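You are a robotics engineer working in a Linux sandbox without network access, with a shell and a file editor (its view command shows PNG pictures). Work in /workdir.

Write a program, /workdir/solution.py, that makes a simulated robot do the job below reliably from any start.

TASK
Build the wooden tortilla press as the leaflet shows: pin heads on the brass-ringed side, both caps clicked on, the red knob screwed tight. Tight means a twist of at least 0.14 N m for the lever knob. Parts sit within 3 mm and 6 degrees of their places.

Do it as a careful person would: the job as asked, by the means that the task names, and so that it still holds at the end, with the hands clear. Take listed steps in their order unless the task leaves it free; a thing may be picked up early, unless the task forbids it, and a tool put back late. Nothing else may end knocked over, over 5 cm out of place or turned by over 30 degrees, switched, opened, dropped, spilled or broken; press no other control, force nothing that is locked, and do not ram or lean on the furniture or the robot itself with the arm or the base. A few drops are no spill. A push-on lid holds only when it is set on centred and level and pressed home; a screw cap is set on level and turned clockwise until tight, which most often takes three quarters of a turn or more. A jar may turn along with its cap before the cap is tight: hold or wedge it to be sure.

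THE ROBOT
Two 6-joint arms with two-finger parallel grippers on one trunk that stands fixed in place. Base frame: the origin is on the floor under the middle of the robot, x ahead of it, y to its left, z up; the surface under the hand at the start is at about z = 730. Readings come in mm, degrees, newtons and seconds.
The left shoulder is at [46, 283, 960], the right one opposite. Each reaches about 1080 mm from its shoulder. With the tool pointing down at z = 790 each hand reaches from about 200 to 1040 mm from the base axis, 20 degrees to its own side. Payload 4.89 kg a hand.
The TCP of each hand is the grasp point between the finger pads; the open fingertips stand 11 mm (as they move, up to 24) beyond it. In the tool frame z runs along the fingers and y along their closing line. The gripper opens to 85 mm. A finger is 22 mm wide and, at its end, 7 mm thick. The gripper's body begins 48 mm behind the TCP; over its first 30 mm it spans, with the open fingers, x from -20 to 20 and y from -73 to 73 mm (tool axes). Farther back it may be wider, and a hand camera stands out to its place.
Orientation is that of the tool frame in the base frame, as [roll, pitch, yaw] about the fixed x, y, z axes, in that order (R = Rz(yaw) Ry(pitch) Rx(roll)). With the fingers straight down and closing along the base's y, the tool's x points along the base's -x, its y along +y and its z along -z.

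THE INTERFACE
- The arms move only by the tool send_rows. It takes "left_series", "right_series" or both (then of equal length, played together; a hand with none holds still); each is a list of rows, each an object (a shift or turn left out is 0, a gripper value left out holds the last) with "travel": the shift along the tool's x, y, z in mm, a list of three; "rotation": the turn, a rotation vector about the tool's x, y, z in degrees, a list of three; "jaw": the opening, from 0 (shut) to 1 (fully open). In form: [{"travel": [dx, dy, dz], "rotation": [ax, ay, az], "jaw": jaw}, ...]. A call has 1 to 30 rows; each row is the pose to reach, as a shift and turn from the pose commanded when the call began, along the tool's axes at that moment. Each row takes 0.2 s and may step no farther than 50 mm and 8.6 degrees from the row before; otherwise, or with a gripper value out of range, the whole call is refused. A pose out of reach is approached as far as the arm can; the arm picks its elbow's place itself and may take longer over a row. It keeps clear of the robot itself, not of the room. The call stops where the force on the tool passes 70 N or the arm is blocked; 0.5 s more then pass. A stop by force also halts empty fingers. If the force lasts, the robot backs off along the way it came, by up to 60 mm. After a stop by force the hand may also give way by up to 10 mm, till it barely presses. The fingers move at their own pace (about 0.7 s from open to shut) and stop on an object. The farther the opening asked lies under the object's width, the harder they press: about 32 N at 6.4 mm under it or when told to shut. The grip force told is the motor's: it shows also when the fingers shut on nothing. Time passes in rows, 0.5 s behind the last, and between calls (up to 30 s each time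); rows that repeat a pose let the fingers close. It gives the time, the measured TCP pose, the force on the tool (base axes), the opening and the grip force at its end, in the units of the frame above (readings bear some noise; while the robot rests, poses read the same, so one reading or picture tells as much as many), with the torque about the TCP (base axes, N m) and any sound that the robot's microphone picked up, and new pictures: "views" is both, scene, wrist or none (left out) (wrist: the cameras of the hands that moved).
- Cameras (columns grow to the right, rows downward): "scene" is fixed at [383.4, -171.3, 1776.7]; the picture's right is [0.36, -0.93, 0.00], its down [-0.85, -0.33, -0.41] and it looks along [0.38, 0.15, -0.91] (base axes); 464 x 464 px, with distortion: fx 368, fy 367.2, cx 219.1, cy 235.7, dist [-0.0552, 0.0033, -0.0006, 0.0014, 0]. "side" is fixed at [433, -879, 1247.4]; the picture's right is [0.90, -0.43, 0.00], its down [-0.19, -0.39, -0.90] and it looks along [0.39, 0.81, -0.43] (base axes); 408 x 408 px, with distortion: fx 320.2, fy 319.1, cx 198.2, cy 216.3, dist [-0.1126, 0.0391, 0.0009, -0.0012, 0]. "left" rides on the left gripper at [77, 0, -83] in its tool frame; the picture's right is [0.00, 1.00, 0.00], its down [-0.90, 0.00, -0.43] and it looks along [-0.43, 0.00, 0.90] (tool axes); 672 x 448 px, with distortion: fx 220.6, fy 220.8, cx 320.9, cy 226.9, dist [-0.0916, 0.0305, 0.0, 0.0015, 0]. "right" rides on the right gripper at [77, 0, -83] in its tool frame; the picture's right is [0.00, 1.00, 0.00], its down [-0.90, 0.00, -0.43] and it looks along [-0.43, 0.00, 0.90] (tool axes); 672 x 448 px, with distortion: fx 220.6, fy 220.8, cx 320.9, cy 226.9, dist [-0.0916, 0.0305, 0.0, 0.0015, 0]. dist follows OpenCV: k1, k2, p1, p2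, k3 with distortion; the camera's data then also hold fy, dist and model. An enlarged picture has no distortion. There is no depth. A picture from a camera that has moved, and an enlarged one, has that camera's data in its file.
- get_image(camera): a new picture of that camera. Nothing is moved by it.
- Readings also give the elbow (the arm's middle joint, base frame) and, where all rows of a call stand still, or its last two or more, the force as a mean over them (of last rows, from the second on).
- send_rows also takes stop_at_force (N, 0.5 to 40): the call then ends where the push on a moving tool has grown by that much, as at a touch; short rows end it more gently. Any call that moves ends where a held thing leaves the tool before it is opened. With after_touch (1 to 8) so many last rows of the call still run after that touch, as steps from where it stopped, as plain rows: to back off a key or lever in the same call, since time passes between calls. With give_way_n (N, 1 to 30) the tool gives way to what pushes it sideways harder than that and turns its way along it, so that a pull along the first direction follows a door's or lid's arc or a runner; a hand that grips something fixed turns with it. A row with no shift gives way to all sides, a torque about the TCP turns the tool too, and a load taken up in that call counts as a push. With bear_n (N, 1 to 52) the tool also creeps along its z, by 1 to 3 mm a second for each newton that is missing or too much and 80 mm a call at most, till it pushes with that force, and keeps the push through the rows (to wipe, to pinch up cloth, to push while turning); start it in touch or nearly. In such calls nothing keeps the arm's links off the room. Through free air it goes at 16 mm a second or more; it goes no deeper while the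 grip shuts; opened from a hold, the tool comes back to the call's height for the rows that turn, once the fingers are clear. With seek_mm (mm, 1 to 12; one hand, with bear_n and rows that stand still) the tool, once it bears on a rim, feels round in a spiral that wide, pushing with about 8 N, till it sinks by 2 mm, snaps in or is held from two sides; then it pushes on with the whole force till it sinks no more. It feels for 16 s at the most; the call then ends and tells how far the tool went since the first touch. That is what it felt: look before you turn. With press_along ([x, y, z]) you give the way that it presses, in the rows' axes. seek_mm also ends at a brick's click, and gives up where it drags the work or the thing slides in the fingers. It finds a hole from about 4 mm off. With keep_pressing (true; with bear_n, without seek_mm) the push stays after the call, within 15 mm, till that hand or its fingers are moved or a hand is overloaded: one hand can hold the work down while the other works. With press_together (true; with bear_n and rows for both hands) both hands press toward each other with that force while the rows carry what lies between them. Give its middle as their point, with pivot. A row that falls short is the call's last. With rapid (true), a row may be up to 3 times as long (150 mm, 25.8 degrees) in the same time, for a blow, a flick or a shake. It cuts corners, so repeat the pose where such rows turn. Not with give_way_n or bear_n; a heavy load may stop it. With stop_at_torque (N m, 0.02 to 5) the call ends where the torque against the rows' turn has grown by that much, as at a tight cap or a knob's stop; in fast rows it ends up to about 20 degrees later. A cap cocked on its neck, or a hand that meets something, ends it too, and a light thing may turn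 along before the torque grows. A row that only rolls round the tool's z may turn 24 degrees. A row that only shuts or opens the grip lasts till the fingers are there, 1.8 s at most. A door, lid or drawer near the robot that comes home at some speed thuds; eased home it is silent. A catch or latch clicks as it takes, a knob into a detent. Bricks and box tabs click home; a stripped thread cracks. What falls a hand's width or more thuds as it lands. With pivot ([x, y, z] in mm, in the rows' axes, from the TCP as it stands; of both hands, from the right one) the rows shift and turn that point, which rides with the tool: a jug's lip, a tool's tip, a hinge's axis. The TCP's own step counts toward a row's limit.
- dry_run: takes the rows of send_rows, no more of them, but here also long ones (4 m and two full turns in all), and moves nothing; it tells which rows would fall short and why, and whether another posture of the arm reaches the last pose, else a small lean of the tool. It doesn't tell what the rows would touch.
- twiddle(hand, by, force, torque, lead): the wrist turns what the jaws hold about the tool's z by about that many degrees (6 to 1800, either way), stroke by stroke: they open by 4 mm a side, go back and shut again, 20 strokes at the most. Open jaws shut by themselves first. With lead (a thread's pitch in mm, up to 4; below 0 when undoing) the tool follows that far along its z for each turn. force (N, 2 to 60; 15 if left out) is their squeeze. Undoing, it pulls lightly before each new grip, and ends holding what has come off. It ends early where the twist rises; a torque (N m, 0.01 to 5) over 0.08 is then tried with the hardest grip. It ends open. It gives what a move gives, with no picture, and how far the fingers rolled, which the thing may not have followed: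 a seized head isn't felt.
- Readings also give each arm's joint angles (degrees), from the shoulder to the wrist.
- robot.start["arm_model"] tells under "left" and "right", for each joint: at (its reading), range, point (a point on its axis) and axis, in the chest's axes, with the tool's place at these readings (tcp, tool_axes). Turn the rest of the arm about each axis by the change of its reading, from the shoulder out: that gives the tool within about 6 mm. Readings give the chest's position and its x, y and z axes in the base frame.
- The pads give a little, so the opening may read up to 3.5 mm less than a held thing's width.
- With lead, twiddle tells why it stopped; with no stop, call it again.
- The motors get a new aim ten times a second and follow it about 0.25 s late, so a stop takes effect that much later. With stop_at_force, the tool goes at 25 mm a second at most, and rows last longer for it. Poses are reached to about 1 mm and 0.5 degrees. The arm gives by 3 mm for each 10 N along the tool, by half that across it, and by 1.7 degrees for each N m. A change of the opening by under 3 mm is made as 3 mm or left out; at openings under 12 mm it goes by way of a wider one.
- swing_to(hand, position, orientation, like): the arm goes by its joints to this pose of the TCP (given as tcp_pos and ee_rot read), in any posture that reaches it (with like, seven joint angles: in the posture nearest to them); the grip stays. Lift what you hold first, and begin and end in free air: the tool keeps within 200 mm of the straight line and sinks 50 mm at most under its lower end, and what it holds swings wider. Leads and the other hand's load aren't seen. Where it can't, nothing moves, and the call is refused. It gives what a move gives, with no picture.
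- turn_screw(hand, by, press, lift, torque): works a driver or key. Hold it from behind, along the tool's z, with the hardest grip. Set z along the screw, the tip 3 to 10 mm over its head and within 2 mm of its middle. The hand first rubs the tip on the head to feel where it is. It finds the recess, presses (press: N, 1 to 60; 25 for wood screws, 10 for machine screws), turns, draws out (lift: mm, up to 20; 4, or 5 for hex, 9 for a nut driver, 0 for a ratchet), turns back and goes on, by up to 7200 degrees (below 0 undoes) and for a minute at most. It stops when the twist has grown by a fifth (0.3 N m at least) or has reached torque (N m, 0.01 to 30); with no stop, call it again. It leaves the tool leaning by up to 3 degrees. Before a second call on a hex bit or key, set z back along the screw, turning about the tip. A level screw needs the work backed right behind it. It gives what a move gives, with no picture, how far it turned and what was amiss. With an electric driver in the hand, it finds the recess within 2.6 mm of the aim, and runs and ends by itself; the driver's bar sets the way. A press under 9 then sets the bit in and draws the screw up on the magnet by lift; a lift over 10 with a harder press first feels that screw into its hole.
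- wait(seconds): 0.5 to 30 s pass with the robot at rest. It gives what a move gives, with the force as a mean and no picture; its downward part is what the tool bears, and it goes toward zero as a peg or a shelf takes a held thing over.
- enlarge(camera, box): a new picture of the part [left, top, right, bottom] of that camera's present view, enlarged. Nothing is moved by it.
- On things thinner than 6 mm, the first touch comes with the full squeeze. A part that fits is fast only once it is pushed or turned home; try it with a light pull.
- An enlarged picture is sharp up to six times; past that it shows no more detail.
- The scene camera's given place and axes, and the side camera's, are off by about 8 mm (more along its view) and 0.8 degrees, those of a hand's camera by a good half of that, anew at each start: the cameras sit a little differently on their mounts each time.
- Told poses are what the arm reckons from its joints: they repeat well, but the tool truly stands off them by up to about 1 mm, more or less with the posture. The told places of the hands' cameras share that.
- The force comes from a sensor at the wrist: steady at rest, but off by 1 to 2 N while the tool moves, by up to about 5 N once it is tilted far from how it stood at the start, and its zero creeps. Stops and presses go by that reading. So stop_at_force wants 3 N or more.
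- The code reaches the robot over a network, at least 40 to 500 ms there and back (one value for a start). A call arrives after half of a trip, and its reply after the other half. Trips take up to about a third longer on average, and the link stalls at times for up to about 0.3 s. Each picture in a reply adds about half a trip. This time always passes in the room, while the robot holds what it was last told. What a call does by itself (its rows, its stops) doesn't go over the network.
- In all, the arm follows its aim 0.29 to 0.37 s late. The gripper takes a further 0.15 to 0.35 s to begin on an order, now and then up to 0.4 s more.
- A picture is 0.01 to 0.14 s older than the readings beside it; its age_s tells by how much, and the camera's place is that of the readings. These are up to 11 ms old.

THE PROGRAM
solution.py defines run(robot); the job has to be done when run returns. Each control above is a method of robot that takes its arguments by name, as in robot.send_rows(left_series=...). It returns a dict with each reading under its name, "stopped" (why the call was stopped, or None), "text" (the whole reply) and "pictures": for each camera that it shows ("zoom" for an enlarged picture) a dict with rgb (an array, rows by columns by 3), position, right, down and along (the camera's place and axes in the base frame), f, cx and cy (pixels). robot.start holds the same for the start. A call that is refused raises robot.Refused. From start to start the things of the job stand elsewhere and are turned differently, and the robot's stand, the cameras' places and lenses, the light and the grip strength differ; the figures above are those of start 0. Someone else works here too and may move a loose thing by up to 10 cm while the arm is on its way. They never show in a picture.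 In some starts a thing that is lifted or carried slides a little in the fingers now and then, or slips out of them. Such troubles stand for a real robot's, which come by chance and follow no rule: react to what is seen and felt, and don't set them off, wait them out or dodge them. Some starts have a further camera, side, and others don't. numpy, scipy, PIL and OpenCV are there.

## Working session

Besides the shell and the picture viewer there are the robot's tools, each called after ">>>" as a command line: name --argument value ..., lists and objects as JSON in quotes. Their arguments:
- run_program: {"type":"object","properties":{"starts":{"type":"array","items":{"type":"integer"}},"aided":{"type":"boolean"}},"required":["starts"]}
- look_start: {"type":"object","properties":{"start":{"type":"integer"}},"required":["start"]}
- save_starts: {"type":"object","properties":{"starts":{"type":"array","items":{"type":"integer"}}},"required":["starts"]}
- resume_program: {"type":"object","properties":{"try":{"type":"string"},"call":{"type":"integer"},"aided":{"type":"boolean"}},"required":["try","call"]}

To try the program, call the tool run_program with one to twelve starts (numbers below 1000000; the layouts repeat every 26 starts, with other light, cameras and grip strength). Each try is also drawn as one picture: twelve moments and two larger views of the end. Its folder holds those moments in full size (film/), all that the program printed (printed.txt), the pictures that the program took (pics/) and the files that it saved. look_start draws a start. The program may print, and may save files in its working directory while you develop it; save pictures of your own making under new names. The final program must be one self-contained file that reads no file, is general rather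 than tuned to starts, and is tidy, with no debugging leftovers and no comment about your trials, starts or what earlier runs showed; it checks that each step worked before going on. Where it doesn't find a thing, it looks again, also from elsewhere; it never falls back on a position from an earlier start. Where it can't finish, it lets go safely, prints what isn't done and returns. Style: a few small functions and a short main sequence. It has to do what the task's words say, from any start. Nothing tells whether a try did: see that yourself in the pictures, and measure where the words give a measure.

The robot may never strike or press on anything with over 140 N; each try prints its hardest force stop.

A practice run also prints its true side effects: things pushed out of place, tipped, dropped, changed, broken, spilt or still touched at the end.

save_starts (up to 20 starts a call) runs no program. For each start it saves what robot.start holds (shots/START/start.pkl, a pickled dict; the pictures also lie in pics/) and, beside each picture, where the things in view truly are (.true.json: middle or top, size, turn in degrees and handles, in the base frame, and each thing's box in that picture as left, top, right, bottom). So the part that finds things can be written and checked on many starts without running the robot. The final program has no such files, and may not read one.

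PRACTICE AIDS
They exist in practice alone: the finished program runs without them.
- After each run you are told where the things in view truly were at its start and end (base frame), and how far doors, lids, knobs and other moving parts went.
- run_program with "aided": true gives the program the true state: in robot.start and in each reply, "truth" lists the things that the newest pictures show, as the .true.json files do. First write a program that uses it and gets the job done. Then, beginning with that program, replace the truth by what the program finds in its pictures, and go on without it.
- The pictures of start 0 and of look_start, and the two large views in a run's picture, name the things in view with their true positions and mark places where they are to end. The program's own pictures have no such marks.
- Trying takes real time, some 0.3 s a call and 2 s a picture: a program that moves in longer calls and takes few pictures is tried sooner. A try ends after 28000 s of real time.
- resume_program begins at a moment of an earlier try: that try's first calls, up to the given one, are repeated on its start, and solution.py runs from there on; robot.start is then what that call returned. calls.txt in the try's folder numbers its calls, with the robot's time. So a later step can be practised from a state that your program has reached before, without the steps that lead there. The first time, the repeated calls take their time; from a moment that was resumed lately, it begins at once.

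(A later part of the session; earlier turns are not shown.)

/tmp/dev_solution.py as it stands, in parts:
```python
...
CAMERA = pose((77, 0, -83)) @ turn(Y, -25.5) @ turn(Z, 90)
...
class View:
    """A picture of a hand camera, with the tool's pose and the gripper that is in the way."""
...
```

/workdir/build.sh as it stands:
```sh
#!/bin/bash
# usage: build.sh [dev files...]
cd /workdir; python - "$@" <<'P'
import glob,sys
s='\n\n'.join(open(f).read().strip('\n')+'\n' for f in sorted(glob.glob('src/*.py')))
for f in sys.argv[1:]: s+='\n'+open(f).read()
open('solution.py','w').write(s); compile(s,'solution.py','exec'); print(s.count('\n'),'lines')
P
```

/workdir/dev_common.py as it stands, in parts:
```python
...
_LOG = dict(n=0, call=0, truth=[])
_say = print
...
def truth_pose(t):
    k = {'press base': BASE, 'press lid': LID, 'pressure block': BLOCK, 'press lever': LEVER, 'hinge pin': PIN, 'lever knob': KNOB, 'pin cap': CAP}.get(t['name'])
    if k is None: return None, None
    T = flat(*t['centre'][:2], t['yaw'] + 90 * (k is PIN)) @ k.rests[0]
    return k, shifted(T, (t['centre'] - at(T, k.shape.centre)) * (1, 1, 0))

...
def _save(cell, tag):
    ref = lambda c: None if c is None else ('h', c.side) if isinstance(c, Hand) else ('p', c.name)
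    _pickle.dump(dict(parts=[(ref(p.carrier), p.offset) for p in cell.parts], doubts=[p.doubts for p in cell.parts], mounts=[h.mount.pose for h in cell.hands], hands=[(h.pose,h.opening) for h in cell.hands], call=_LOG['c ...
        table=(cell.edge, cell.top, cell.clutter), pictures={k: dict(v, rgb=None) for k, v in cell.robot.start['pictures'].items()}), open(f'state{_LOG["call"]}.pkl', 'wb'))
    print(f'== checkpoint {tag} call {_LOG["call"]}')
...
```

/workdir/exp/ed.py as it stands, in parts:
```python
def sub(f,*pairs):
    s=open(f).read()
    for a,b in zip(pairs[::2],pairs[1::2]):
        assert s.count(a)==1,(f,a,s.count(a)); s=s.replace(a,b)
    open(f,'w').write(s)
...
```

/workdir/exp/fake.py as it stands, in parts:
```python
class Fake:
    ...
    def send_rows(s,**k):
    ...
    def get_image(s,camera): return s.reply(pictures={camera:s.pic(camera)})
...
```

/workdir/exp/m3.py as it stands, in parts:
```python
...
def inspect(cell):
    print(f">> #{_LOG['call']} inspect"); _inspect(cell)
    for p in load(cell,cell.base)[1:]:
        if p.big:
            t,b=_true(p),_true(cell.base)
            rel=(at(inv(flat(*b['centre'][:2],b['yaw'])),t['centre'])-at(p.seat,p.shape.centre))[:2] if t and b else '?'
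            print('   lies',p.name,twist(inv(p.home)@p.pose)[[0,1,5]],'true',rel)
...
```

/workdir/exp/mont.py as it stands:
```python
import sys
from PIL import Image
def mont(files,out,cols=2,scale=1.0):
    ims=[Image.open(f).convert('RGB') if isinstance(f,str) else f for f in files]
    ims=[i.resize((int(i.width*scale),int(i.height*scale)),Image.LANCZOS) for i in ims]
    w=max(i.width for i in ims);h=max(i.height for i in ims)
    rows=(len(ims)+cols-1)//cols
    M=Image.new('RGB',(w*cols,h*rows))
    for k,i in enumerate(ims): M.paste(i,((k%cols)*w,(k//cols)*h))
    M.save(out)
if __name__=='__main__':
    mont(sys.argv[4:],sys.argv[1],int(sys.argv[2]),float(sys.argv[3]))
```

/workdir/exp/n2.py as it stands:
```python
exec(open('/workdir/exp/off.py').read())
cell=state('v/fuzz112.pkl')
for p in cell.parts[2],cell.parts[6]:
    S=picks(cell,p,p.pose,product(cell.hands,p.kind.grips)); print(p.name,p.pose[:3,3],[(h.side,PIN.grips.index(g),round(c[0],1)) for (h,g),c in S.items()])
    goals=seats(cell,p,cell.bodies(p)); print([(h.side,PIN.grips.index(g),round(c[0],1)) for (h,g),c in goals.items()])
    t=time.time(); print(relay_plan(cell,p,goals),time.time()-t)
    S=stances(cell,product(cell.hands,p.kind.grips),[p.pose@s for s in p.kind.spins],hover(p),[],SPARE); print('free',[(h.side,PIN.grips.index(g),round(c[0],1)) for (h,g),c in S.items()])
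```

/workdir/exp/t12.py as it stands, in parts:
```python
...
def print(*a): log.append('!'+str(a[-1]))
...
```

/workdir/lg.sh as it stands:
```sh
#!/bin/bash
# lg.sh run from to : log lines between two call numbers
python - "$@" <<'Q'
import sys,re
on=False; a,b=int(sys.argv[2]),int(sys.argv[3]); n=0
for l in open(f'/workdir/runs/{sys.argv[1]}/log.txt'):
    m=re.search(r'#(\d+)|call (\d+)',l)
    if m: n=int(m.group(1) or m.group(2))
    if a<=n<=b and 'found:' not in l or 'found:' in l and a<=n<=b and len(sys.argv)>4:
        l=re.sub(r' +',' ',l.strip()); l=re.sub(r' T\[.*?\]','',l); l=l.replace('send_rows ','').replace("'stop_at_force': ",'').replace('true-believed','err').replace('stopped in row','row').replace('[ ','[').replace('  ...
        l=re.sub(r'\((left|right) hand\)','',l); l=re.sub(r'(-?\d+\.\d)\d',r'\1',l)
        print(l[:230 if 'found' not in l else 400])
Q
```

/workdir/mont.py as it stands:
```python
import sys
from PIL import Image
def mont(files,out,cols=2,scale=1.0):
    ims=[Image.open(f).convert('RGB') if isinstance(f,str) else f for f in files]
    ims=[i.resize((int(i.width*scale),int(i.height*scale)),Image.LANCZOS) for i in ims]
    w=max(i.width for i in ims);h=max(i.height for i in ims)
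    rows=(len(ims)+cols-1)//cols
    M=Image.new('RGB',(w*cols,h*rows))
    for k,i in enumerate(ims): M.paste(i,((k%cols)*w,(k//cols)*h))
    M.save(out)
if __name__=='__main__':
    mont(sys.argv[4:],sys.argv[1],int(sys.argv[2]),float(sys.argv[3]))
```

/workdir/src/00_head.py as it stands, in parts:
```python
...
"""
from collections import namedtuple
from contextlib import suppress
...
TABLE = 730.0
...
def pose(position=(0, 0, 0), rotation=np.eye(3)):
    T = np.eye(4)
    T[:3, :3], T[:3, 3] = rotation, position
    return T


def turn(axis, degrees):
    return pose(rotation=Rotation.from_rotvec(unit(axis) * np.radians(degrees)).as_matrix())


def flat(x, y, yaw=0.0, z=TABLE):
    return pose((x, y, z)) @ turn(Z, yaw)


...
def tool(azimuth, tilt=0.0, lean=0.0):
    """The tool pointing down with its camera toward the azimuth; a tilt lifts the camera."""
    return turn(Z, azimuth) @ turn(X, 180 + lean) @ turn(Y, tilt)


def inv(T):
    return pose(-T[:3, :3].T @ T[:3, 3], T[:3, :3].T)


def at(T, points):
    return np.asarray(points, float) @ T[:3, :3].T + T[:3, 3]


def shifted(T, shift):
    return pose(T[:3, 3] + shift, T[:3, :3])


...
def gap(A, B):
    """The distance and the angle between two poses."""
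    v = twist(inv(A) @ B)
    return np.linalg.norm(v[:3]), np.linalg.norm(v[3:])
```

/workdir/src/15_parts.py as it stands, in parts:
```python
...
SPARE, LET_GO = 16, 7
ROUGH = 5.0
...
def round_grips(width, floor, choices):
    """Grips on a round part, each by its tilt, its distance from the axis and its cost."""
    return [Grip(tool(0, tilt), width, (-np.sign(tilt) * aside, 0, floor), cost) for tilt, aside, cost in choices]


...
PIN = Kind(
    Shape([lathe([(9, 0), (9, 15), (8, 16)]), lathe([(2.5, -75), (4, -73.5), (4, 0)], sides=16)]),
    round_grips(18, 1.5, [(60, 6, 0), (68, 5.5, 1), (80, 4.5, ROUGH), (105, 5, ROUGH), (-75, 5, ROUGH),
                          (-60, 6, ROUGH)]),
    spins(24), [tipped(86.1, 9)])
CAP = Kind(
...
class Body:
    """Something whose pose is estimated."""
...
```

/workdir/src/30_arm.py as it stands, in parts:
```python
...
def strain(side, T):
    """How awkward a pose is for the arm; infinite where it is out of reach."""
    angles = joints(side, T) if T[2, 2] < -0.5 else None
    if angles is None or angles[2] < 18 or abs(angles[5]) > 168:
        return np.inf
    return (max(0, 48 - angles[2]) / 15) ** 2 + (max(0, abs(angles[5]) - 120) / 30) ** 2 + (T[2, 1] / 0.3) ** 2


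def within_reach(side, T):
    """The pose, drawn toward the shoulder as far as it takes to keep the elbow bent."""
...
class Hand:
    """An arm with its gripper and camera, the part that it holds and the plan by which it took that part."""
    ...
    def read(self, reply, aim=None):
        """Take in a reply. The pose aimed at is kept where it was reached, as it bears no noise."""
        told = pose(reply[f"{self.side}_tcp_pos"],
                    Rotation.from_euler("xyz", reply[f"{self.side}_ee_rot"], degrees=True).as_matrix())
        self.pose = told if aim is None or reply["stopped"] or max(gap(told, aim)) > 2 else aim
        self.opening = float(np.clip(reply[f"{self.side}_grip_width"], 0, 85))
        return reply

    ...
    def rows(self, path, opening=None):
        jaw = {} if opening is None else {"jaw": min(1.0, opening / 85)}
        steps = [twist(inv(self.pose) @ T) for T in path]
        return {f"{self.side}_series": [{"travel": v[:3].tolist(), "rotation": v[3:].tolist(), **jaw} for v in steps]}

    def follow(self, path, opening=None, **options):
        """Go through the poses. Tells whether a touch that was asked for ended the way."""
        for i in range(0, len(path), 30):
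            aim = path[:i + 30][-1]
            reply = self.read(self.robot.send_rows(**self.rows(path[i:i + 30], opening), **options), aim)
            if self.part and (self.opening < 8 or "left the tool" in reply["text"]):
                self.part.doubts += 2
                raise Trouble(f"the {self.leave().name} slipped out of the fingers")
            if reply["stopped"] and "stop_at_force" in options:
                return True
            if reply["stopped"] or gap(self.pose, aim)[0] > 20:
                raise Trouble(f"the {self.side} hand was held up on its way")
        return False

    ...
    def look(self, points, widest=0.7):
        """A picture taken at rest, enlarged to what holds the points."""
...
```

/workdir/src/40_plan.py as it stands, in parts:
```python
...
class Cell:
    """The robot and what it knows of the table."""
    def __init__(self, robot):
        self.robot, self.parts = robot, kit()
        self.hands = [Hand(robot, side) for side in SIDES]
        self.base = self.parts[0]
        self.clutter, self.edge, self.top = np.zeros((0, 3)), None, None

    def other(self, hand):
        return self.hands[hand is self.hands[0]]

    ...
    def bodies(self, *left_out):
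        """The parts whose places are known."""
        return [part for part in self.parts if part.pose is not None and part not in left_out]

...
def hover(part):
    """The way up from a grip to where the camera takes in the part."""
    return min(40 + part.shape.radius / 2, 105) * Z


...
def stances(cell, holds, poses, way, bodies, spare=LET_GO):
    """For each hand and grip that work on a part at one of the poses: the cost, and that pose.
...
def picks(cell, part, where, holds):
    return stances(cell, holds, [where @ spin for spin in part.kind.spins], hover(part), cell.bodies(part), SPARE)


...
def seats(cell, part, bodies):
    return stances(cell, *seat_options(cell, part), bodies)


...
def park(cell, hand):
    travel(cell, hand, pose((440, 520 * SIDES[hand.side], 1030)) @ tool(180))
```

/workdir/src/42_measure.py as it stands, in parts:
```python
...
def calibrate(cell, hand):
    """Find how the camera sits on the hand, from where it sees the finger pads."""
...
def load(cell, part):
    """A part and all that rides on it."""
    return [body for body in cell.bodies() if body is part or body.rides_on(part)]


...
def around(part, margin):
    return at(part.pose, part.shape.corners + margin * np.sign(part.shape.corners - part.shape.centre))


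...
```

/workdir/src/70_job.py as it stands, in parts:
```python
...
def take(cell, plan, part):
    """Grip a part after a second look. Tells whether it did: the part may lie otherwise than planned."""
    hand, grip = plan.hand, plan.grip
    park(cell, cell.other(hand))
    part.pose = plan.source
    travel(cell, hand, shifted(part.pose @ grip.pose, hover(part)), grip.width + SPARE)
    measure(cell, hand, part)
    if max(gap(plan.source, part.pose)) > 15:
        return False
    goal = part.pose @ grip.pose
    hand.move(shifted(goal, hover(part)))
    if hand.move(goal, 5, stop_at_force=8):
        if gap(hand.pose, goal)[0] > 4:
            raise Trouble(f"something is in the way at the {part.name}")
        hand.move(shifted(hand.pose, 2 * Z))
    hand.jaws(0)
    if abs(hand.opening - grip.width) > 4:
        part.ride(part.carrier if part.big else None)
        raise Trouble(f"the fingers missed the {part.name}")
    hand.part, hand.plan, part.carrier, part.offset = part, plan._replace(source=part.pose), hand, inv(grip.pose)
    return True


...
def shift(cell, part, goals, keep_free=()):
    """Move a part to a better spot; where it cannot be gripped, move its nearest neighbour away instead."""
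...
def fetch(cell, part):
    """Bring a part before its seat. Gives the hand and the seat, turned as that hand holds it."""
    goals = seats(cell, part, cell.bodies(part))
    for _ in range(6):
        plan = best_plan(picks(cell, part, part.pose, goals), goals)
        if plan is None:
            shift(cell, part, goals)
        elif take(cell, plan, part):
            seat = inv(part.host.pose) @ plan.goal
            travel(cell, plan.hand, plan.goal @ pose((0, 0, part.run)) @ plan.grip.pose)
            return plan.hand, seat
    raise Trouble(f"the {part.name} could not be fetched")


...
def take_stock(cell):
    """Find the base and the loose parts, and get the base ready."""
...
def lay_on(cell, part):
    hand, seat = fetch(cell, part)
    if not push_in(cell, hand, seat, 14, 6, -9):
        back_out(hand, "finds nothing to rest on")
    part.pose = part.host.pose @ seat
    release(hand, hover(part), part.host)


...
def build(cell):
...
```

```bash
cd /workdir; python - <<'E'
exec(open('exp/ed.py').read())
sub('src/00_head.py','from collections import namedtuple','from collections import Counter, namedtuple')
sub('src/40_plan.py','''        self.base = self.parts[0]
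''','''        self.base, self.tries = self.parts[0], Counter()
''','''    return stances(cell, holds, [where @ spin for spin in part.kind.spins], hover(part), cell.bodies(part), SPARE)
''','''    """The stances for taking a part; a hold that has been tried again and again costs more."""
    found = stances(cell, holds, [where @ spin for spin in part.kind.spins], hover(part), cell.bodies(part), SPARE)
    return {hold: (cost + 4 * max(0, cell.tries[part, hold] - 2), T) for hold, (cost, T) in found.items()}
''')
sub('src/70_job.py','''    hand, grip = plan.hand, plan.grip
    park(''','''    hand, grip = plan.hand, plan.grip
    cell.tries[part, (hand, grip)] += 1
    park(''','''    """Bring a part before its seat. Gives the hand and the seat, turned as that hand holds it."""
    goals = seats(cell, part, cell.bodies(part))
''','''    """Bring a part before its seat, at every third try by way of another spot.
    Gives the hand and the seat, turned as that hand holds it."""
    goals = seats(cell, part, cell.bodies(part))
    cell.tries[part] += 1
    if cell.tries[part] % 3 == 0:
        shift(cell, part, goals, [Body(part.shape, part.pose)])
''')
sub('src/15_parts.py','''(-75, 5, ROUGH),
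                          (-60, 6, ROUGH)]),''','''(-75, 5, ROUGH),
                          (-60, 6, ROUGH)])
    + round_grips(8, -30, [(86, 5.5, 2 * ROUGH), (-86, 5.5, 2 * ROUGH)]),''')
sub('src/30_arm.py','self.opening < 8 or','self.opening < 3 or')
E
export OMP_NUM_THREADS=1 OPENBLAS_NUM_THREADS=1
python exp/n2.py; python exp/t12.py 112 113
```

```text
lid pin [702.9  142.31 739.  ] [('left', 6, np.float64(5.0)), ('left', 7, np.float64(5.0)), ('right', 6, np.float64(5.5)), ('right', 7, np.float64(5.0))]
[('right', 0, np.float64(2.8)), ('right', 1, np.float64(3.3))]
Plan(cost=np.float64(13.34738800638355), hand=<__main__.Hand object at 0x7f7cbd5657f0>, grip=<__main__.Grip object at 0x7f7cbd52f8f0>, source=array([[  0.02,  -0.94,   0.34, 702.9 ],
       [  0.06,   0.34,   0.94, 142.31],
       [ -1.  ,   0.  ,   0.07, 739.  ],
       [  0.  ,   0.  ,   0.  ,   1.  ]]), goal=array([[ -0.06,   0.5 ,  -0.86, 710.  ],
       [ -0.03,  -0.87,  -0.5 , 200.  ],
       [ -1.  ,   0.  ,   0.07, 739.  ],
       [  0.  ,   0.  ,   0.  ,   1.  ]])) 1.752859115600586
free [('left', 0, np.float64(0.0)), ('left', 1, np.float64(0.5)), ('left', 2, np.float64(2.5)), ('left', 3, np.float64(2.5)), ('left', 4, np.float64(2.5)), ('left', 5, np.float64(2.5)), ('left', 6, np.float64(5.0)), ('left', 7, np.float64(5.0)), ('right', 2, np.float64(5.2)), ('right', 3, np.float64(3.0)), ('right', 6, np.float64(5.5)), ('right', 7, np.float64(5.0))]
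lever pin [740.08 136.78 739.  ] [('left', 6, np.float64(5.0)), ('left', 7, np.float64(5.3)), ('right', 6, np.float64(5.8)), ('right', 7, np.float64(5.8))]
[('right', 0, np.float64(3.6)), ('right', 1, np.float64(4.2))]
Plan(cost=np.float64(14.10727175252588), hand=<__main__.Hand object at 0x7f7cbd5657f0>, grip=<__main__.Grip object at 0x7f7cbd52f8f0>, source=array([[ -0.04,  -0.85,  -0.53, 740.08],
       [  0.06,  -0.53,   0.85, 136.78],
       [ -1.  ,   0.  ,   0.07, 739.  ],
       [  0.  ,   0.  ,   0.  ,   1.  ]]), goal=array([[ -0.07,  -0.  ,  -1.  , 790.  ],
       [  0.  ,  -1.  ,   0.  , 120.  ],
       [ -1.  ,   0.  ,   0.07, 739.  ],
       [  0.  ,   0.  ,   0.  ,   1.  ]])) 2.2147436141967773
free [('left', 0, np.float64(0.0)), ('left', 1, np.float64(0.5)), ('left', 2, np.float64(2.5)), ('left', 3, np.float64(2.5)), ('left', 4, np.float64(2.6)), ('left', 5, np.float64(2.6)), ('left', 6, np.float64(5.0)), ('left', 7, np.float64(5.3)), ('right', 0, np.float64(3.6)), ('right', 1, np.float64(2.9)), ('right', 2, np.float64(3.9)), ('right', 3, np.float64(3.1)), ('right', 4, np.float64(4.3)), ('right', 5, np.float64(6.1)), ('right', 6, np.float64(5.8)), ('right', 7, np.float64(5.8))]
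112 2 site[822. -98.]24 base:r0 lid:l2 pin:l3 moved[703. 142.] pin:l13 pin:r3 cap:r6 cap:l3 block:r2 lever:r4 pin:r7 cap:r7 cap:l3 knob:r0 knob:r0 sim 527 cpu 55
```

```bash
cd /workdir; cat > exp/m6.py <<'E'
_DROP={}
_follow=Hand.follow
_tr2=travel
def travel(cell,hand,goal,opening=None):
    _LOG['carry']=hand.part is not None and not _LOG.get('lg')
    try: _tr2(cell,hand,goal,opening)
    finally: _LOG['carry']=False
def follow(self,path,opening=None,**o):
    if _LOG.get('carry') and self.part and self.part.name in _DROP:
        _LOG['carry']=False; f=_DROP.pop(self.part.name); k=max(1,int(f*len(path)))
        _follow(self,path[:k]); p=self.part
        _say(f"#{_LOG['call']} DROP {p.name} at {f:.1f}",at(p.pose,p.shape.centre).round(0),'in base',at(inv(_LOG['cell'].base.pose),at(p.pose,p.shape.centre)).round(0)[:2])
        self.robot.send_rows(**self.rows([self.pose]*3,self.opening+9))
        return _follow(self,[self.pose]*4,0)
    return _follow(self,path,opening,**o)
Hand.follow=follow
_lg2=let_go
def let_go(cell):
    _LOG['lg']=True
    try: _lg2(cell)
    finally: _LOG['lg']=False
def _run(robot):
    cell=_LOG['cell']=Cell(robot); rng=np.random.default_rng(int(abs(robot.start['left_tcp_pos'][0]*10+robot.start['right_tcp_pos'][1]*1000))+SEED)
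    for n in rng.choice([p.name for p in cell.parts[1:]],DROPS,replace=False): _DROP[n]=rng.uniform(.05,1.05)
    stuck,state=0,None
    while stuck<5:
        try: build(cell); return
        except (Trouble,robot.Refused) as t: print('Setback:',t)
        finally: let_go(cell)
        now=(sum(p.loose for p in cell.parts),len(_DROP)); stuck=stuck+1 if now==state else 0; state=now
    _say('gave up')
SEED,DROPS=0,4
E
./build.sh dev_common.py exp/m3.py exp/m6.py; export OMP_NUM_THREADS=1 OPENBLAS_NUM_THREADS=1; nohup python exp/t12.py 20 70 > v/g1.txt 2>&1 &
```

```text
1622 lines
```

>>> run_program --starts '[3,12,5,4]' --aided true

```text
start 3: the program ran to its end; ended at 1577 s after 541 calls; force stops 0; side effects: none; picture: runs/028_start3/film.png
truly, at the start (base frame, mm): press base middle [766.0, -176.0, 790.0], turned -86.0 degrees; press lid middle [882.0, 83.0, 759.0], turned -96.0 degrees; pressure block middle [993.0, -160.0, 737.0], turned 118.0 degrees; press lever middle [870.0, -473.0, 749.0], turned 102.0 degrees; hinge pin middle [646.0, 164.0, 737.0], turned 22.0 degrees; hinge pin middle [699.0, 138.0, 737.0], turned 8.0 degrees; lever knob middle [881.0, -304.0, 745.0], turned 5.0 degrees; pin cap middle [724.0, -9.0, 738.0], turned -33.0 degrees; pin cap middle [697.0, -403.0, 738.0], turned 137.0 degrees
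truly, at the end (base frame, mm): press base middle [726.0, -178.0, 790.0], turned -86.0 degrees; press lid middle [745.0, -177.0, 787.0], turned -86.0 degrees; pressure block middle [726.0, -178.0, 813.0], turned 95.0 degrees; press lever middle [824.0, -304.0, 783.0], turned -138.0 degrees; hinge pin middle [831.0, -168.0, 792.0], turned 4.0 degrees; hinge pin middle [699.0, 138.0, 737.0], turned 8.0 degrees; lever knob middle [881.0, -304.0, 745.0], turned 5.0 degrees; pin cap middle [834.0, -211.0, 792.0], turned 4.0 degrees; pin cap middle [800.0, -263.0, 738.0], turned -12.0 degrees; domino box middle [400.0, -780.0, 775.0], turned 4.0 degrees
#81 DROP lid pin at 0.4 [711. 115. 769.] in base [-291.   12.]
#83 the lid pin slipped out of the fingers
#154 the lid cap is not where it was
#189 DROP lid cap at 0.8 [ 803. -267.  800.] in base [94. 73.]
#191 the lid cap slipped out of the fingers
#272 DROP block at 0.5 [ 893. -160.  827.] in base [ -6. 170.]
#274 the block slipped out of the fingers
#336 DROP lever at 0.7 [ 819. -302.  861.] in base [130.  86.]
#338 the lever slipped out of the fingers
#367 the lever pin is not where it was
#396 the lever pin is not where it was
#444 not found: knob
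#490 not found: knob
#537 not found: knob
gave up
calls 540 t 1575.8
end: lid 0,0,0; pin 0,0,-1; cap 0,0,-1; block 0,0,0; lever OFF; pin OFF; cap OFF; knob OFF

start 12: the program ran to its end; ended at 1851 s after 662 calls; force stops 0; side effects: tp lid was dropped, not set down; tp lever was dropped, not set down; tp pin0 was dropped, not set down; picture: runs/028_start12/film.png
truly, at the start (base frame, mm): press base middle [862.0, -127.0, 790.0], turned 105.0 degrees; press lid middle [899.0, 135.0, 759.0], turned -89.0 degrees; pressure block middle [719.0, -306.0, 737.0], turned -147.0 degrees; press lever middle [857.0, -472.0, 749.0], turned -50.0 degrees; hinge pin middle [663.0, 85.0, 737.0], turned 37.0 degrees; hinge pin middle [726.0, 95.0, 737.0], turned 3.0 degrees; lever knob middle [673.0, -400.0, 745.0], turned -129.0 degrees; pin cap middle [866.0, -333.0, 738.0], turned -80.0 degrees; pin cap middle [819.0, -346.0, 738.0], turned 86.0 degrees
truly, at the end (base frame, mm): press base middle [764.0, -127.0, 790.0], turned 93.0 degrees; press lid middle [746.0, -127.0, 787.0], turned 93.0 degrees; pressure block middle [765.0, -126.0, 813.0], turned -87.0 degrees; press lever middle [749.0, -128.0, 827.0], turned -87.0 degrees; hinge pin middle [619.0, -31.0, 735.0], turned 111.0 degrees; hinge pin middle [660.0, -135.0, 792.0], turned -177.0 degrees; lever knob middle [673.0, -400.0, 745.0], turned -129.0 degrees; pin cap middle [658.0, -92.0, 792.0], turned -177.0 degrees; pin cap middle [700.0, 39.0, 738.0], turned 30.0 degrees; domino box middle [400.0, -780.0, 775.0], turned 4.0 degrees
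#50 DROP lid at 0.1 [899. 136. 875.] in base [ 258. -145.]
#51 heard: thud
#52 the lid slipped out of the fingers
#215 DROP lever at 0.8 [ 773. -178.  880.] in base [-50.  -6.]
#217 the lever slipped out of the fingers
#303 DROP lever pin at 0.5 [794. -29. 904.] in base [ 96. -33.]
#304 heard: thud
#305 the lever pin slipped out of the fingers
#402 the lever pin could not be fetched
#513 the lever pin could not be fetched
#537 the lever pin is not where it was
#560 the lever pin is not where it was
#657 the lever pin could not be fetched
gave up
calls 661 t 1850.5
end: lid 1,-1,0; pin 0,-1,-1; cap 0,-1,-1; block 1,-1,0; lever 0,-1,-12; pin OFF; cap OFF; knob OFF

start 5: the program ran to its end; ended at 589 s after 220 calls; force stops 0; side effects: none; picture: runs/028_start5/film.png
truly, at the start (base frame, mm): press base middle [863.0, -110.0, 790.0], turned -96.0 degrees; press lid middle [873.0, 201.0, 759.0], turned -177.0 degrees; pressure block middle [654.0, -103.0, 737.0], turned -14.0 degrees; press lever middle [815.0, -518.0, 749.0], turned -104.0 degrees; hinge pin middle [660.0, 52.0, 737.0], turned 13.0 degrees; hinge pin middle [682.0, 160.0, 737.0], turned -17.0 degrees; lever knob middle [912.0, -298.0, 745.0], turned 153.0 degrees; pin cap middle [892.0, -247.0, 738.0], turned 85.0 degrees; pin cap middle [1018.0, -250.0, 738.0], turned -97.0 degrees
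truly, at the end (base frame, mm): press base middle [723.0, -139.0, 790.0], turned -85.0 degrees; press lid middle [741.0, -138.0, 787.0], turned -85.0 degrees; pressure block middle [742.0, 39.0, 737.0], turned 90.0 degrees; press lever middle [815.0, -518.0, 749.0], turned -104.0 degrees; hinge pin middle [660.0, 52.0, 737.0], turned 13.0 degrees; hinge pin middle [823.0, -43.0, 759.0], turned -114.0 degrees; lever knob middle [912.0, -298.0, 745.0], turned 153.0 degrees; pin cap middle [892.0, -247.0, 738.0], turned 85.0 degrees; pin cap middle [1018.0, -250.0, 738.0], turned -97.0 degrees; domino box middle [400.0, -780.0, 775.0], turned 4.0 degrees
#86 DROP lid pin at 1.0 [817. -31. 791.] in base [-98. 105.]
#88 the lid pin slipped out of the fingers
#113 the lever pin is not where it was
#139 the lever pin is not where it was
#165 the lever pin is not where it was
#190 the lever pin is not where it was
#215 the lever pin is not where it was
gave up
calls 219 t 588.7
end: lid 1,-1,0; pin OFF; cap OFF; block OFF; lever OFF; pin OFF; cap OFF; knob OFF

start 4: the program ran to its end; ended at 1501 s after 562 calls; force stops 0; side effects: none; picture: runs/028_start4/film.png
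truly, at the start (base frame, mm): press base middle [826.0, -52.0, 790.0], turned 79.0 degrees; press lid middle [971.0, 153.0, 759.0], turned -92.0 degrees; pressure block middle [721.0, -402.0, 737.0], turned -102.0 degrees; press lever middle [1004.0, -157.0, 749.0], turned 179.0 degrees; hinge pin middle [713.0, 132.0, 737.0], turned -7.0 degrees; hinge pin middle [829.0, 247.0, 737.0], turned 23.0 degrees; lever knob middle [826.0, -293.0, 745.0], turned 34.0 degrees; pin cap middle [780.0, -199.0, 738.0], turned -164.0 degrees; pin cap middle [956.0, -228.0, 738.0], turned 30.0 degrees; domino box middle [450.0, -730.0, 775.0], turned 4.0 degrees
truly, at the end (base frame, mm): press base middle [827.0, -51.0, 790.0], turned 79.0 degrees; press lid middle [808.0, -47.0, 787.0], turned 79.0 degrees; pressure block middle [828.0, -50.0, 813.0], turned -101.0 degrees; press lever middle [811.0, -47.0, 839.0], turned 79.0 degrees; hinge pin middle [930.0, -73.0, 832.0], turned 169.0 degrees; hinge pin middle [723.0, -34.0, 792.0], turned 169.0 degrees; lever knob middle [767.0, -202.0, 747.0], turned 94.0 degrees; pin cap middle [731.0, 9.0, 792.0], turned 169.0 degrees; pin cap middle [938.0, -30.0, 832.0], turned 169.0 degrees; domino box middle [450.0, -730.0, 775.0], turned 4.0 degrees; domino middle [447.0, -835.0, 754.0], turned -116.0 degrees; domino middle [491.0, -853.0, 754.0], turned -174.0 degrees
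#41 something is in the way at the lid
#117 DROP lid pin at 0.4 [732. 128. 767.] in base [161. 123.]
#119 the lid pin slipped out of the fingers
#293 DROP lever pin at 0.9 [736. 142. 763.] in base [174. 123.]
#295 the lever pin slipped out of the fingers
#353 DROP lever cap at 0.8 [ 804. -208.  764.] in base [-158.   -9.]
#355 the lever cap slipped out of the fingers
#420 DROP knob at 0.4 [ 794. -190.  814.] in base [-143.    5.]
#422 the knob slipped out of the fingers
#457 a part is out of reach
#481 a part is out of reach
#506 a part is out of reach
#532 a part is out of reach
#557 a part is out of reach
gave up
calls 561 t 1500.3
end: lid 0,0,0; pin 0,0,-1; cap 0,1,-1; block 1,-1,0; lever 1,1,0; pin 1,0,-1; cap 1,0,-1; knob OFF
```

```bash
cd /workdir; ls runs/028_start3/film | tr '\n' ' '; cat v/g1.txt | wc -l;  cat v/g1.txt | grep -v "^[0-9]* [0-9]* site[^!]*$" | cut -c1-400; python - <<'E'
from PIL import Image
ims=[Image.open(f'/workdir/runs/028_start{k}/film.png') for k in (3,12,5,4)]
print(ims[0].size)
E
```

```text
00_0s.png 01_37s.png 02_103s.png 03_159s.png 04_231s.png 05_378s.png 06_528s.png 07_826s.png 08_975s.png 09_1141s.png 10_1424s.png 11_1577s.png 50
27 0 site[ 806. -163.]0 lid:l3 pin:l3 pin:r3 knob:l10 block:r1 block:r1 block:r1 block:r2 block:r2 !the lid cap could not be fetched !== checkpoint x call 900027 !== checkpoint x call 900027 FAIL resurvey sim 307 cpu 31
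30 1 site[ 822. -167.]0 lid:l3 pin:l3 pin:r3 lever:r2 block:r1 block:r1 block:r1 block:r2 block:r2 !the lid cap could not be fetched !== checkpoint x call 900030 !== checkpoint x call 900030 FAIL resurvey sim 341 cpu 36
60 2 site[ 771. -181.]24 cap:r1 base:r0 lid:l3 pin:l6 cap:r9 cap:r7 cap:r7 cap:r8 cap:r7 block:r8 moved[ 714. -295.] block:r9 block:r2 lever:r4 pin:l3 knob:r4 knob:r4 knob:r4 knob:r13 knob:r13 knob:r13 !the lever cap could not be fetched !== checkpoint x call 900060 !== checkpoint x call 900060 FAIL resurvey sim 627 cpu 293
(1280, 1000)
```

```bash
cd /workdir; python - <<'E'
from PIL import Image
ims=[Image.open(f'/workdir/runs/028_start{k}/film.png') for k in (3,12,5,4)]
ims[0].save('v/b.png')
E
python mont.py v/a.png 3 0.5 v/fuzz{27,30,60}.png
```

```text
(no output)
```

View /workdir/v/a.png

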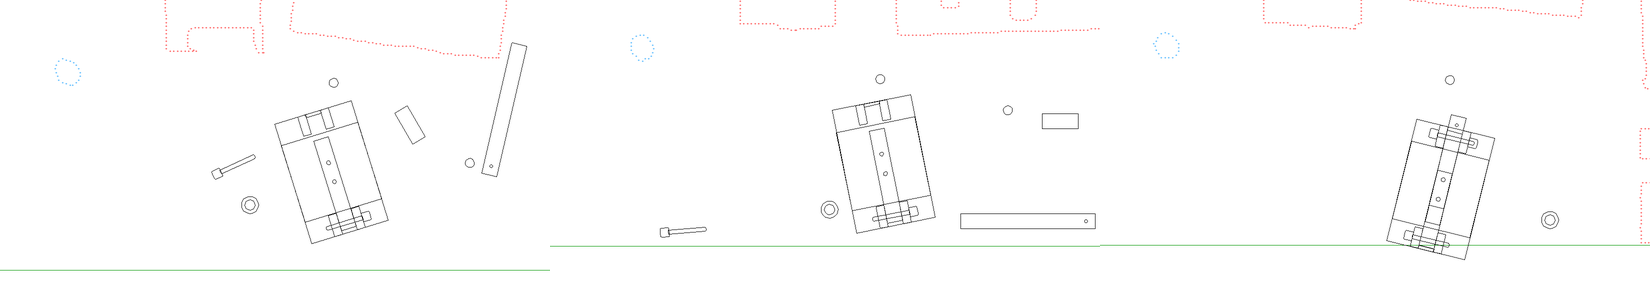

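```bash
cd /workdir; python - <<'E'
from PIL import Image
ims=[Image.open(f'/workdir/runs/028_start{k}/film.png') for k in (3,12,5,4)]
W=Image.new('RGB',(1280,4*260))
ims[0].resize((640,500)).save('v/b.png')
E
./lg.sh 028_start3 130 160 x | grep -v "^fit" | cut -c1-300; ./lg.sh 028_start3 336 445 x | grep -v "^fit\|^>>\|^==" | cut -c1-300
```

```text
#132 {8} l p[810.9 63.1 758.] F[-0.6 -0.9 0.9] w34.0
>> #135 aim left
held lid pin err [0.4 0.3 -0.2] t90 -> [-0.1 0.3 0.5] t90 base [2.1 0.6 1.7] t0
held lid pin err [-0.6 0.5 0.5] t90 -> [-0.6 0.6 0.6] t90 base [-0.5 2.4 0.] t0
#143 {5} l p[824. -97.7 810.8] F[2.4 1.1 -2.] w17.8
#144 {5} l p[826. -115. 811.] F[2. 0.2 -2.7] w17.8 row 8 : touch
>> #146 inspect
measured base err [2.8 0.2 1.4] t0 /0
lies lid [1.1 0.2 0.1] true [0.3 0.0]
== checkpoint click_cap lid cap call 151
>> #151 take [right cost 3.4 grip 0.0 to [830.4 -202.6 791.5]] lid cap
measured lid cap err [3.8 0.7 -0.5] t0 /0
Setback: the lid cap is not where it was
>> #154 let_go
>> #158 take_stock
== checkpoint survey call 158
found: base [-4. -0.2 -0.2] t0; lid cap [3.6 0.7 -0.5] t0; block [-1.2 2. -0.2] t0; lever [3.7 0.3 0.4] t0; lever pin [-1.1 1.1 0.1] t94; lever cap [-1.9 0.8 -0.5] t0; knob [5.7 2.3 -0.3] t0;
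measured lever pin err [-0.3 -0. 0.2] t94 /86
found: base [-0.7 0.3 -0.8] t0; lever [-5.7 -8.8 34.] t18; lever pin [-232.7 -21.4 54.9] t90; lever cap [40.3 -172.5 -0.5] t0; knob [4.9 0.9 -0.3] t0;
measured lever err [0.9 1.2 0.8] t18 /18
measured lever pin err [-232.7 -21.4 54.9] t90 /86
Setback: the lever pin is not where it was
found: base [-2. 0.5 0.2] t0; lever [-6.9 -6.7 33.9] t18; lever pin [-224.8 -24.6 55.1] t90; lever cap [39.7 -171.8 -0.5] t0; knob [5. 1.2 -0.3] t0;
measured lever err [1.6 0.3 1.3] t18 /18
measured lever pin err [-224.8 -24.6 55.1] t90 /86
Setback: the lever pin is not where it was
found: base [-1.9 0.6 0.2] t0; lever [-343.3 -753. 33.3] t18; lever pin [-0.7 1.7 0.] t94; lever cap [40. -170.6 -0.5] t0; knob -;
Setback: not found: knob
```

View /workdir/v/b.png

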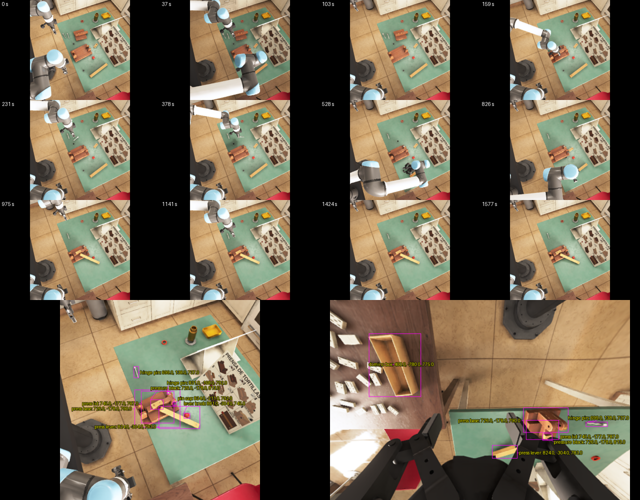

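```bash
cd /workdir; grep -B4 "slipped out" runs/0{1,2}[0-7,9]*/log.txt 2>/dev/null | grep -v "fit o\|measured" | cut -c6-230; ls runs | grep -c .; grep -h "held .* true-believed" runs/027*/log.txt | awk '{print}' | python -c "
import sys,re
for l in sys.stdin:
    m=re.findall(r'\[(.*?)\]',l); a=[float(x) for x in m[0].split()]
    if max(map(abs,a))>2.8: print(l.strip()[:150])"
```

```text
020_start6/log.txt- #112 send_rows {'stop_at_force': 8} l p[ 708.5 -379.   755.5] F[ 0.3  0.6 -3. ] T[-0.36 -0.09 -0.04] w33.6 
020_start6/log.txt:Setback: the lid cap slipped out of the fingers

022_start1/log.txt- #157 send_rows {'stop_at_force': 8} r p[ 901.  -337.7  758.9] F[-0.1  0.2  0.6] T[-0.02 -0.01  0.04] w46.4 
022_start1/log.txt:Setback: the lever slipped out of the fingers

027_start9/log.txt- #113 send_rows {'stop_at_force': 8} r p[ 794.7 -516.8  755. ] F[-1.  -1.2  2.1] T[ 0.32 -0.12  0.09] w34.0 
027_start9/log.txt:Setback: the lid cap slipped out of the fingers
72
held lid pin true-believed [ 0.1 -1.9 -3.4] t94 -> [-0.1 -1.4 -0.4] t94 base [-1.4 -0.3 -1.8] t0
held lid true-believed [ 0.5 -0.1 -6.2] t1 -> [-0.2  0.1  0.1] t1 base [ 0.9  0.2 -0.1] t0
```

```bash
cd /workdir; sed -n 110,118p runs/020_start6/calls.txt | tr '\n' ';'; echo; sed -n 156,163p runs/022_start1/calls.txt | tr '\n' ';'; echo; sed -n 112,117p runs/027_start9/calls.txt | tr '\n' ';'; echo; grep -A3 "slipped" runs/020_start6/log.txt runs/022_start1/log.txt | cut -c1-260; grep -B8 "slipped" runs/020_start6/log.txt | grep ">>"; ./lg.sh 028_start4 422 460 x | grep -v "^fit\|^==" | cut -c1-200;  ./lg.sh 028_start12 217 402 x | grep -v "^fit\|^==\|^#\|^lies" | cut -c1-200 | head -60
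```

```text
110 281.6 s enlarge;111 282.7 s send_rows;112 285.6 s send_rows;113 287.6 s send_rows;114 290.7 s send_rows;115 293.0 s send_rows;116 299.9 s send_rows;117 305.8 s send_rows;118 307.2 s send_rows;
156 352.6 s send_rows;157 357.8 s send_rows;158 359.6 s send_rows;159 362.1 s send_rows;160 363.7 s send_rows;161 365.5 s send_rows;162 372.2 s send_rows;163 376.4 s send_rows;
112 281.6 s send_rows;113 284.3 s send_rows;114 286.2 s send_rows;115 287.8 s send_rows;116 289.1 s send_rows;117 290.0 s send_rows;
runs/020_start6/log.txt:Setback: the lid cap slipped out of the fingers
runs/020_start6/log.txt->> #114 let_go 
runs/020_start6/log.txt->> #118 take_stock 
runs/020_start6/log.txt-== checkpoint survey call 118
--
runs/022_start1/log.txt:Setback: the lever slipped out of the fingers
runs/022_start1/log.txt->> #159 let_go 
runs/022_start1/log.txt->> #162 take_stock 
runs/022_start1/log.txt-== checkpoint survey call 162
>> #104 take  [left cost 6.1 grip 0.0 to [ 710.99 -149.79  793.07]] lid cap
>> #422 let_go
>> #426 take_stock
found: base [1.8 0.1 -0.8] t0; knob [3.3 2.2 -0.3] t180;
measured knob err [1.4 -0.3 -0.] t180 /180
>> #444 slide_base
>> #444 inspect
measured base err [1.4 -0.3 0.2] t0 /0
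lies lid [-0.1 -0.1 0.0] true [0.3 0.4]
lies lever [0.1 -0.0 -0.1] true [0.8 0.5]
>> #447 shift knob
>> #447 take [right cost 123.6 grip 5.0 to [750. -200. 747.]] knob
measured knob err [0.8 -0.9 -1.] t180 /180
#452 {8} r p[747.6 -184.4 755.7] F[-1.1 -0.3 0.8] w50.4
>> #453 set_down right
#455 {12} r p[755.7 -201. 757.6] F[0.5 -0.2 4.1] w33.1
>> #457 shift knob
Setback: a part is out of reach
>> #457 let_go
>> #460 take_stock
found: base [1.9 -0.1 -0.9] t0; knob [1.9 1. 1.7] t94;
measured knob err [1.5 -0.5 0.3] t94 /90
>> #217 let_go
>> #220 take_stock
found: base [1. -0.7 0.4] t0; lever [-1.3 2.2 -7.5] t177; lever pin [2.9 0.4 -0.] t94; lever cap [-3.1 0.8 -0.5] t0; knob [-2.2 0.6 -0.4] t0;
measured lever err [-2.5 1.1 -16.3] t177 /5
>> #242 slide_base
>> #242 inspect
measured base err [-1. 0.6 -1.8] t0 /0
>> #245 take [right cost 2.1 grip 0.0 to [764.9 -128.6 821.3]] lever
measured lever err [-1.1 -0. -15.1] t177 /3
>> #252 shift lever
>> #252 take [right cost 7.8 grip 5.0 to [740. -360. 730.]] lever
measured lever err [1. -0.3 -8.8] t177 /0
>> #259 take [right cost 2.1 grip 0.0 to [764.9 -128.6 821.3]] lever
measured lever err [1. 0.3 -8.8] t177 /0
>> #270 aim right
held lever err [1.4 0.2 -8.4] t177 -> [1. 0.1 -12.5] t177 base [-0.9 0.7 -1.9] t0
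held lever err [0.9 -0.1 -12.3] t180 -> [0.9 -0.1 -12.4] t180 base [-1. 0.2 -0.9] t0
>> #281 inspect
measured base err [-1.7 0.4 -1.4] t0 /0
>> #284 true_up lever
>> #284 take [right cost 1.7 grip 0.8 to [766.8 -127.3 821.]] lever
measured lever err [-0.9 -0.5 -11.3] t177 /0 off seat [-0.0 -1.1 0.0 -0.0 -0.0 -0.0]
>> #293 inspect
measured base err [-1.8 0.2 -1.4] t0 /0
>> #296 take [right cost 2.8 grip 0.0 to [872.4 -153.6 833.8]] lever pin
measured lever pin err [-0.5 0.8 0.] t94 /86
Setback: the lever pin slipped out of the fingers
>> #305 let_go
>> #309 take_stock
found: base [-2.6 0.2 -1.4] t0; lever pin [-372.9 99.6 56.] t90; lever cap [-3.1 0.7 -0.5] t0; knob [-2.4 1.1 -0.3] t0;
measured lever pin err [-369.8 91.6 56.3] t90 /86
>> #329 slide_base
>> #329 inspect
measured base err [-1.7 0. -1.6] t0 /0
>> #332 true_up lever
>> #332 shift lever pin
>> #332 take [right cost 2.4 grip 0.0 to [660. -280. 730.]] lever cap
measured lever cap err [-0.7 0.7 -0.7] t0 /0
>> #339 set_down right
>> #343 shift lever pin
>> #343 take [right cost 2.6 grip 0.0 to [660. -320. 730.]] lever cap
measured lever cap err [-1.2 0.1 -0.7] t0 /0
>> #350 set_down right
>> #355 shift lever pin
>> #355 take [right cost 2.2 grip 0.0 to [660. -280. 730.]] lever cap
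measured lever cap err [-0.8 -0.1 -0.5] t0 /0
>> #362 set_down right
>> #367 shift lever pin
>> #367 take [left cost 2.9 grip 0.0 to [660. 0. 730.]] lever cap
measured lever cap err [-0.4 -0.9 -0.4] t0 /0
>> #376 set_down left
>> #382 shift lever pin
>> #382 take [left cost 0.6 grip 0.0 to [700. 40. 730.]] lever cap
measured lever cap err [0.3 -0.4 -0.3] t0 /0
>> #388 set_down left
>> #392 shift lever pin
>> #392 take [left cost 0.6 grip 0.0 to [740. 0. 730.]] lever cap
measured lever cap err [-0.4 -1.2 -0.3] t0 /0
>> #398 set_down left
Setback: the lever pin could not be fetched
```

```bash
cd /workdir; df -h . | tail -1; python - <<'E'
import json,glob
j=json.load(open(glob.glob('shots/0/pics/*scene.true.json')[0])); j=j if isinstance(j,list) else j.get('things',j)
print([t for t in j if 'pin' in t['name']][0])
E
cat > exp/m7.py <<'E'
class _Dropped(Exception): pass
def _pack(v): return (v.picture,v.mount.pose,v.opening)
_vi=View.__init__
def _vinit(s,p,m,o): _vi(s,p,m,o); s.opening=o
View.__init__=_vinit
def _true_pose(p,t):
    c=np.array(t['centre'],float); T=flat(0,0,t['yaw']+90*(p.kind is PIN))@p.kind.rests[0]
    return shifted(T,c-at(T,p.shape.centre))
def _run(robot):
    cell=_LOG['cell']=Cell(robot); rng=np.random.default_rng(int(abs(robot.start['left_tcp_pos'][0]*10+robot.start['right_tcp_pos'][1]*1000))+1)
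    for _ in range(3):
        try:
            for h in cell.hands:
                if h.mount.pose is CAMERA: calibrate(cell,h)
            take_stock(cell); lay_on(cell,cell.parts[1]); inspect(cell); break
        except Trouble: let_go(cell)
    P=cell.parts
    for p in (P[2],P[3],P[4],P[6],P[7],P[8],P[5]):
        _DROP.clear(); _DROP[p.name]=rng.uniform(.35,1.)
        try:
            for _ in range(2):
                try: fetch(cell,p)
                except Trouble as t:
                    if 'slipped' in str(t): break
                    let_go(cell); _DROP.clear(); raise
            where=p.pose; let_go(cell); p.pose=None; views=[]
            for hand,ys in zip(cell.hands,((200,-40),(-260,-480))):
                for y in ys:
                    travel(cell,hand,pose((720,y,1050))@tool(180,-10),85)
                    views.append(hand.look(np.array(list(product((620,1050),(y-230,y+230),(TABLE,))))))
                park(cell,hand)
            things=robot.get_image(camera='scene')['truth']; things+=[t for t in _LOG['truth'] if not any(n['name']==t['name'] and np.linalg.norm(np.subtract(n['centre'],t['centre']))<8 for n in things)][:0]
            T=[t for t in things+_LOG['truth'] if truth_pose(t)[0] is p.kind and not any(q.kind is p.kind and np.linalg.norm(at(q.pose,q.shape.centre)-t['centre'])<12 for q in cell.bodies())]
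            if not T: _say('lost',p.name); continue
            t=T[0]; p.pose=_true_pose(p,t); near=[]; c=at(p.pose,p.shape.centre)+rng.normal(0,4,3)
            for az in (180,130,230):
                above=pose(c)@turn(Z,az-180)@pose((-60,0,180 if p.big else 165))@tool(180,10)
                hand=min(cell.hands,key=lambda h:min(strain(h.side,above),50)+gap(h.pose,above)[0]/100)
                park(cell,cell.other(hand)); travel(cell,hand,within_reach(hand.side,above),85); near.append(hand.look(around(p,30)))
            t=min([u for u in _LOG['last']['truth'] if u['name']==t['name']] or [t],key=lambda u:np.linalg.norm(np.subtract(u['centre'],t['centre'])))
            _say('   lies',t['centre'],t['yaw'],t['tilt']); _save(cell,'case')
            _pickle.dump(dict(name=p.name,truth=t,where=where,views=[_pack(v) for v in views],near=[_pack(v) for v in near]),open(f"case{_LOG['call']}.pkl",'wb'))
        except (Trouble,robot.Refused) as t: _say('skip',p.name,t); let_go(cell)
def _verdict(robot): pass
def print(*a,**k):
    with open('log.txt','a') as f: _say(*a,**k,file=f)
E
./build.sh dev_common.py exp/m3.py exp/m6.py exp/m7.py
```

```text
/dev/vda        252G  3.7G   78G   5% /
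{'name': 'hinge pin', 'centre': [662.0, 221.0, 737.0], 'size': [18.0, 18.0, 91.0], 'yaw': 7.0, 'tilt': 94, 'foot_top_z': [723.0, 751.0], 'box': [119, 249, 146, 266]}
1669 lines
```

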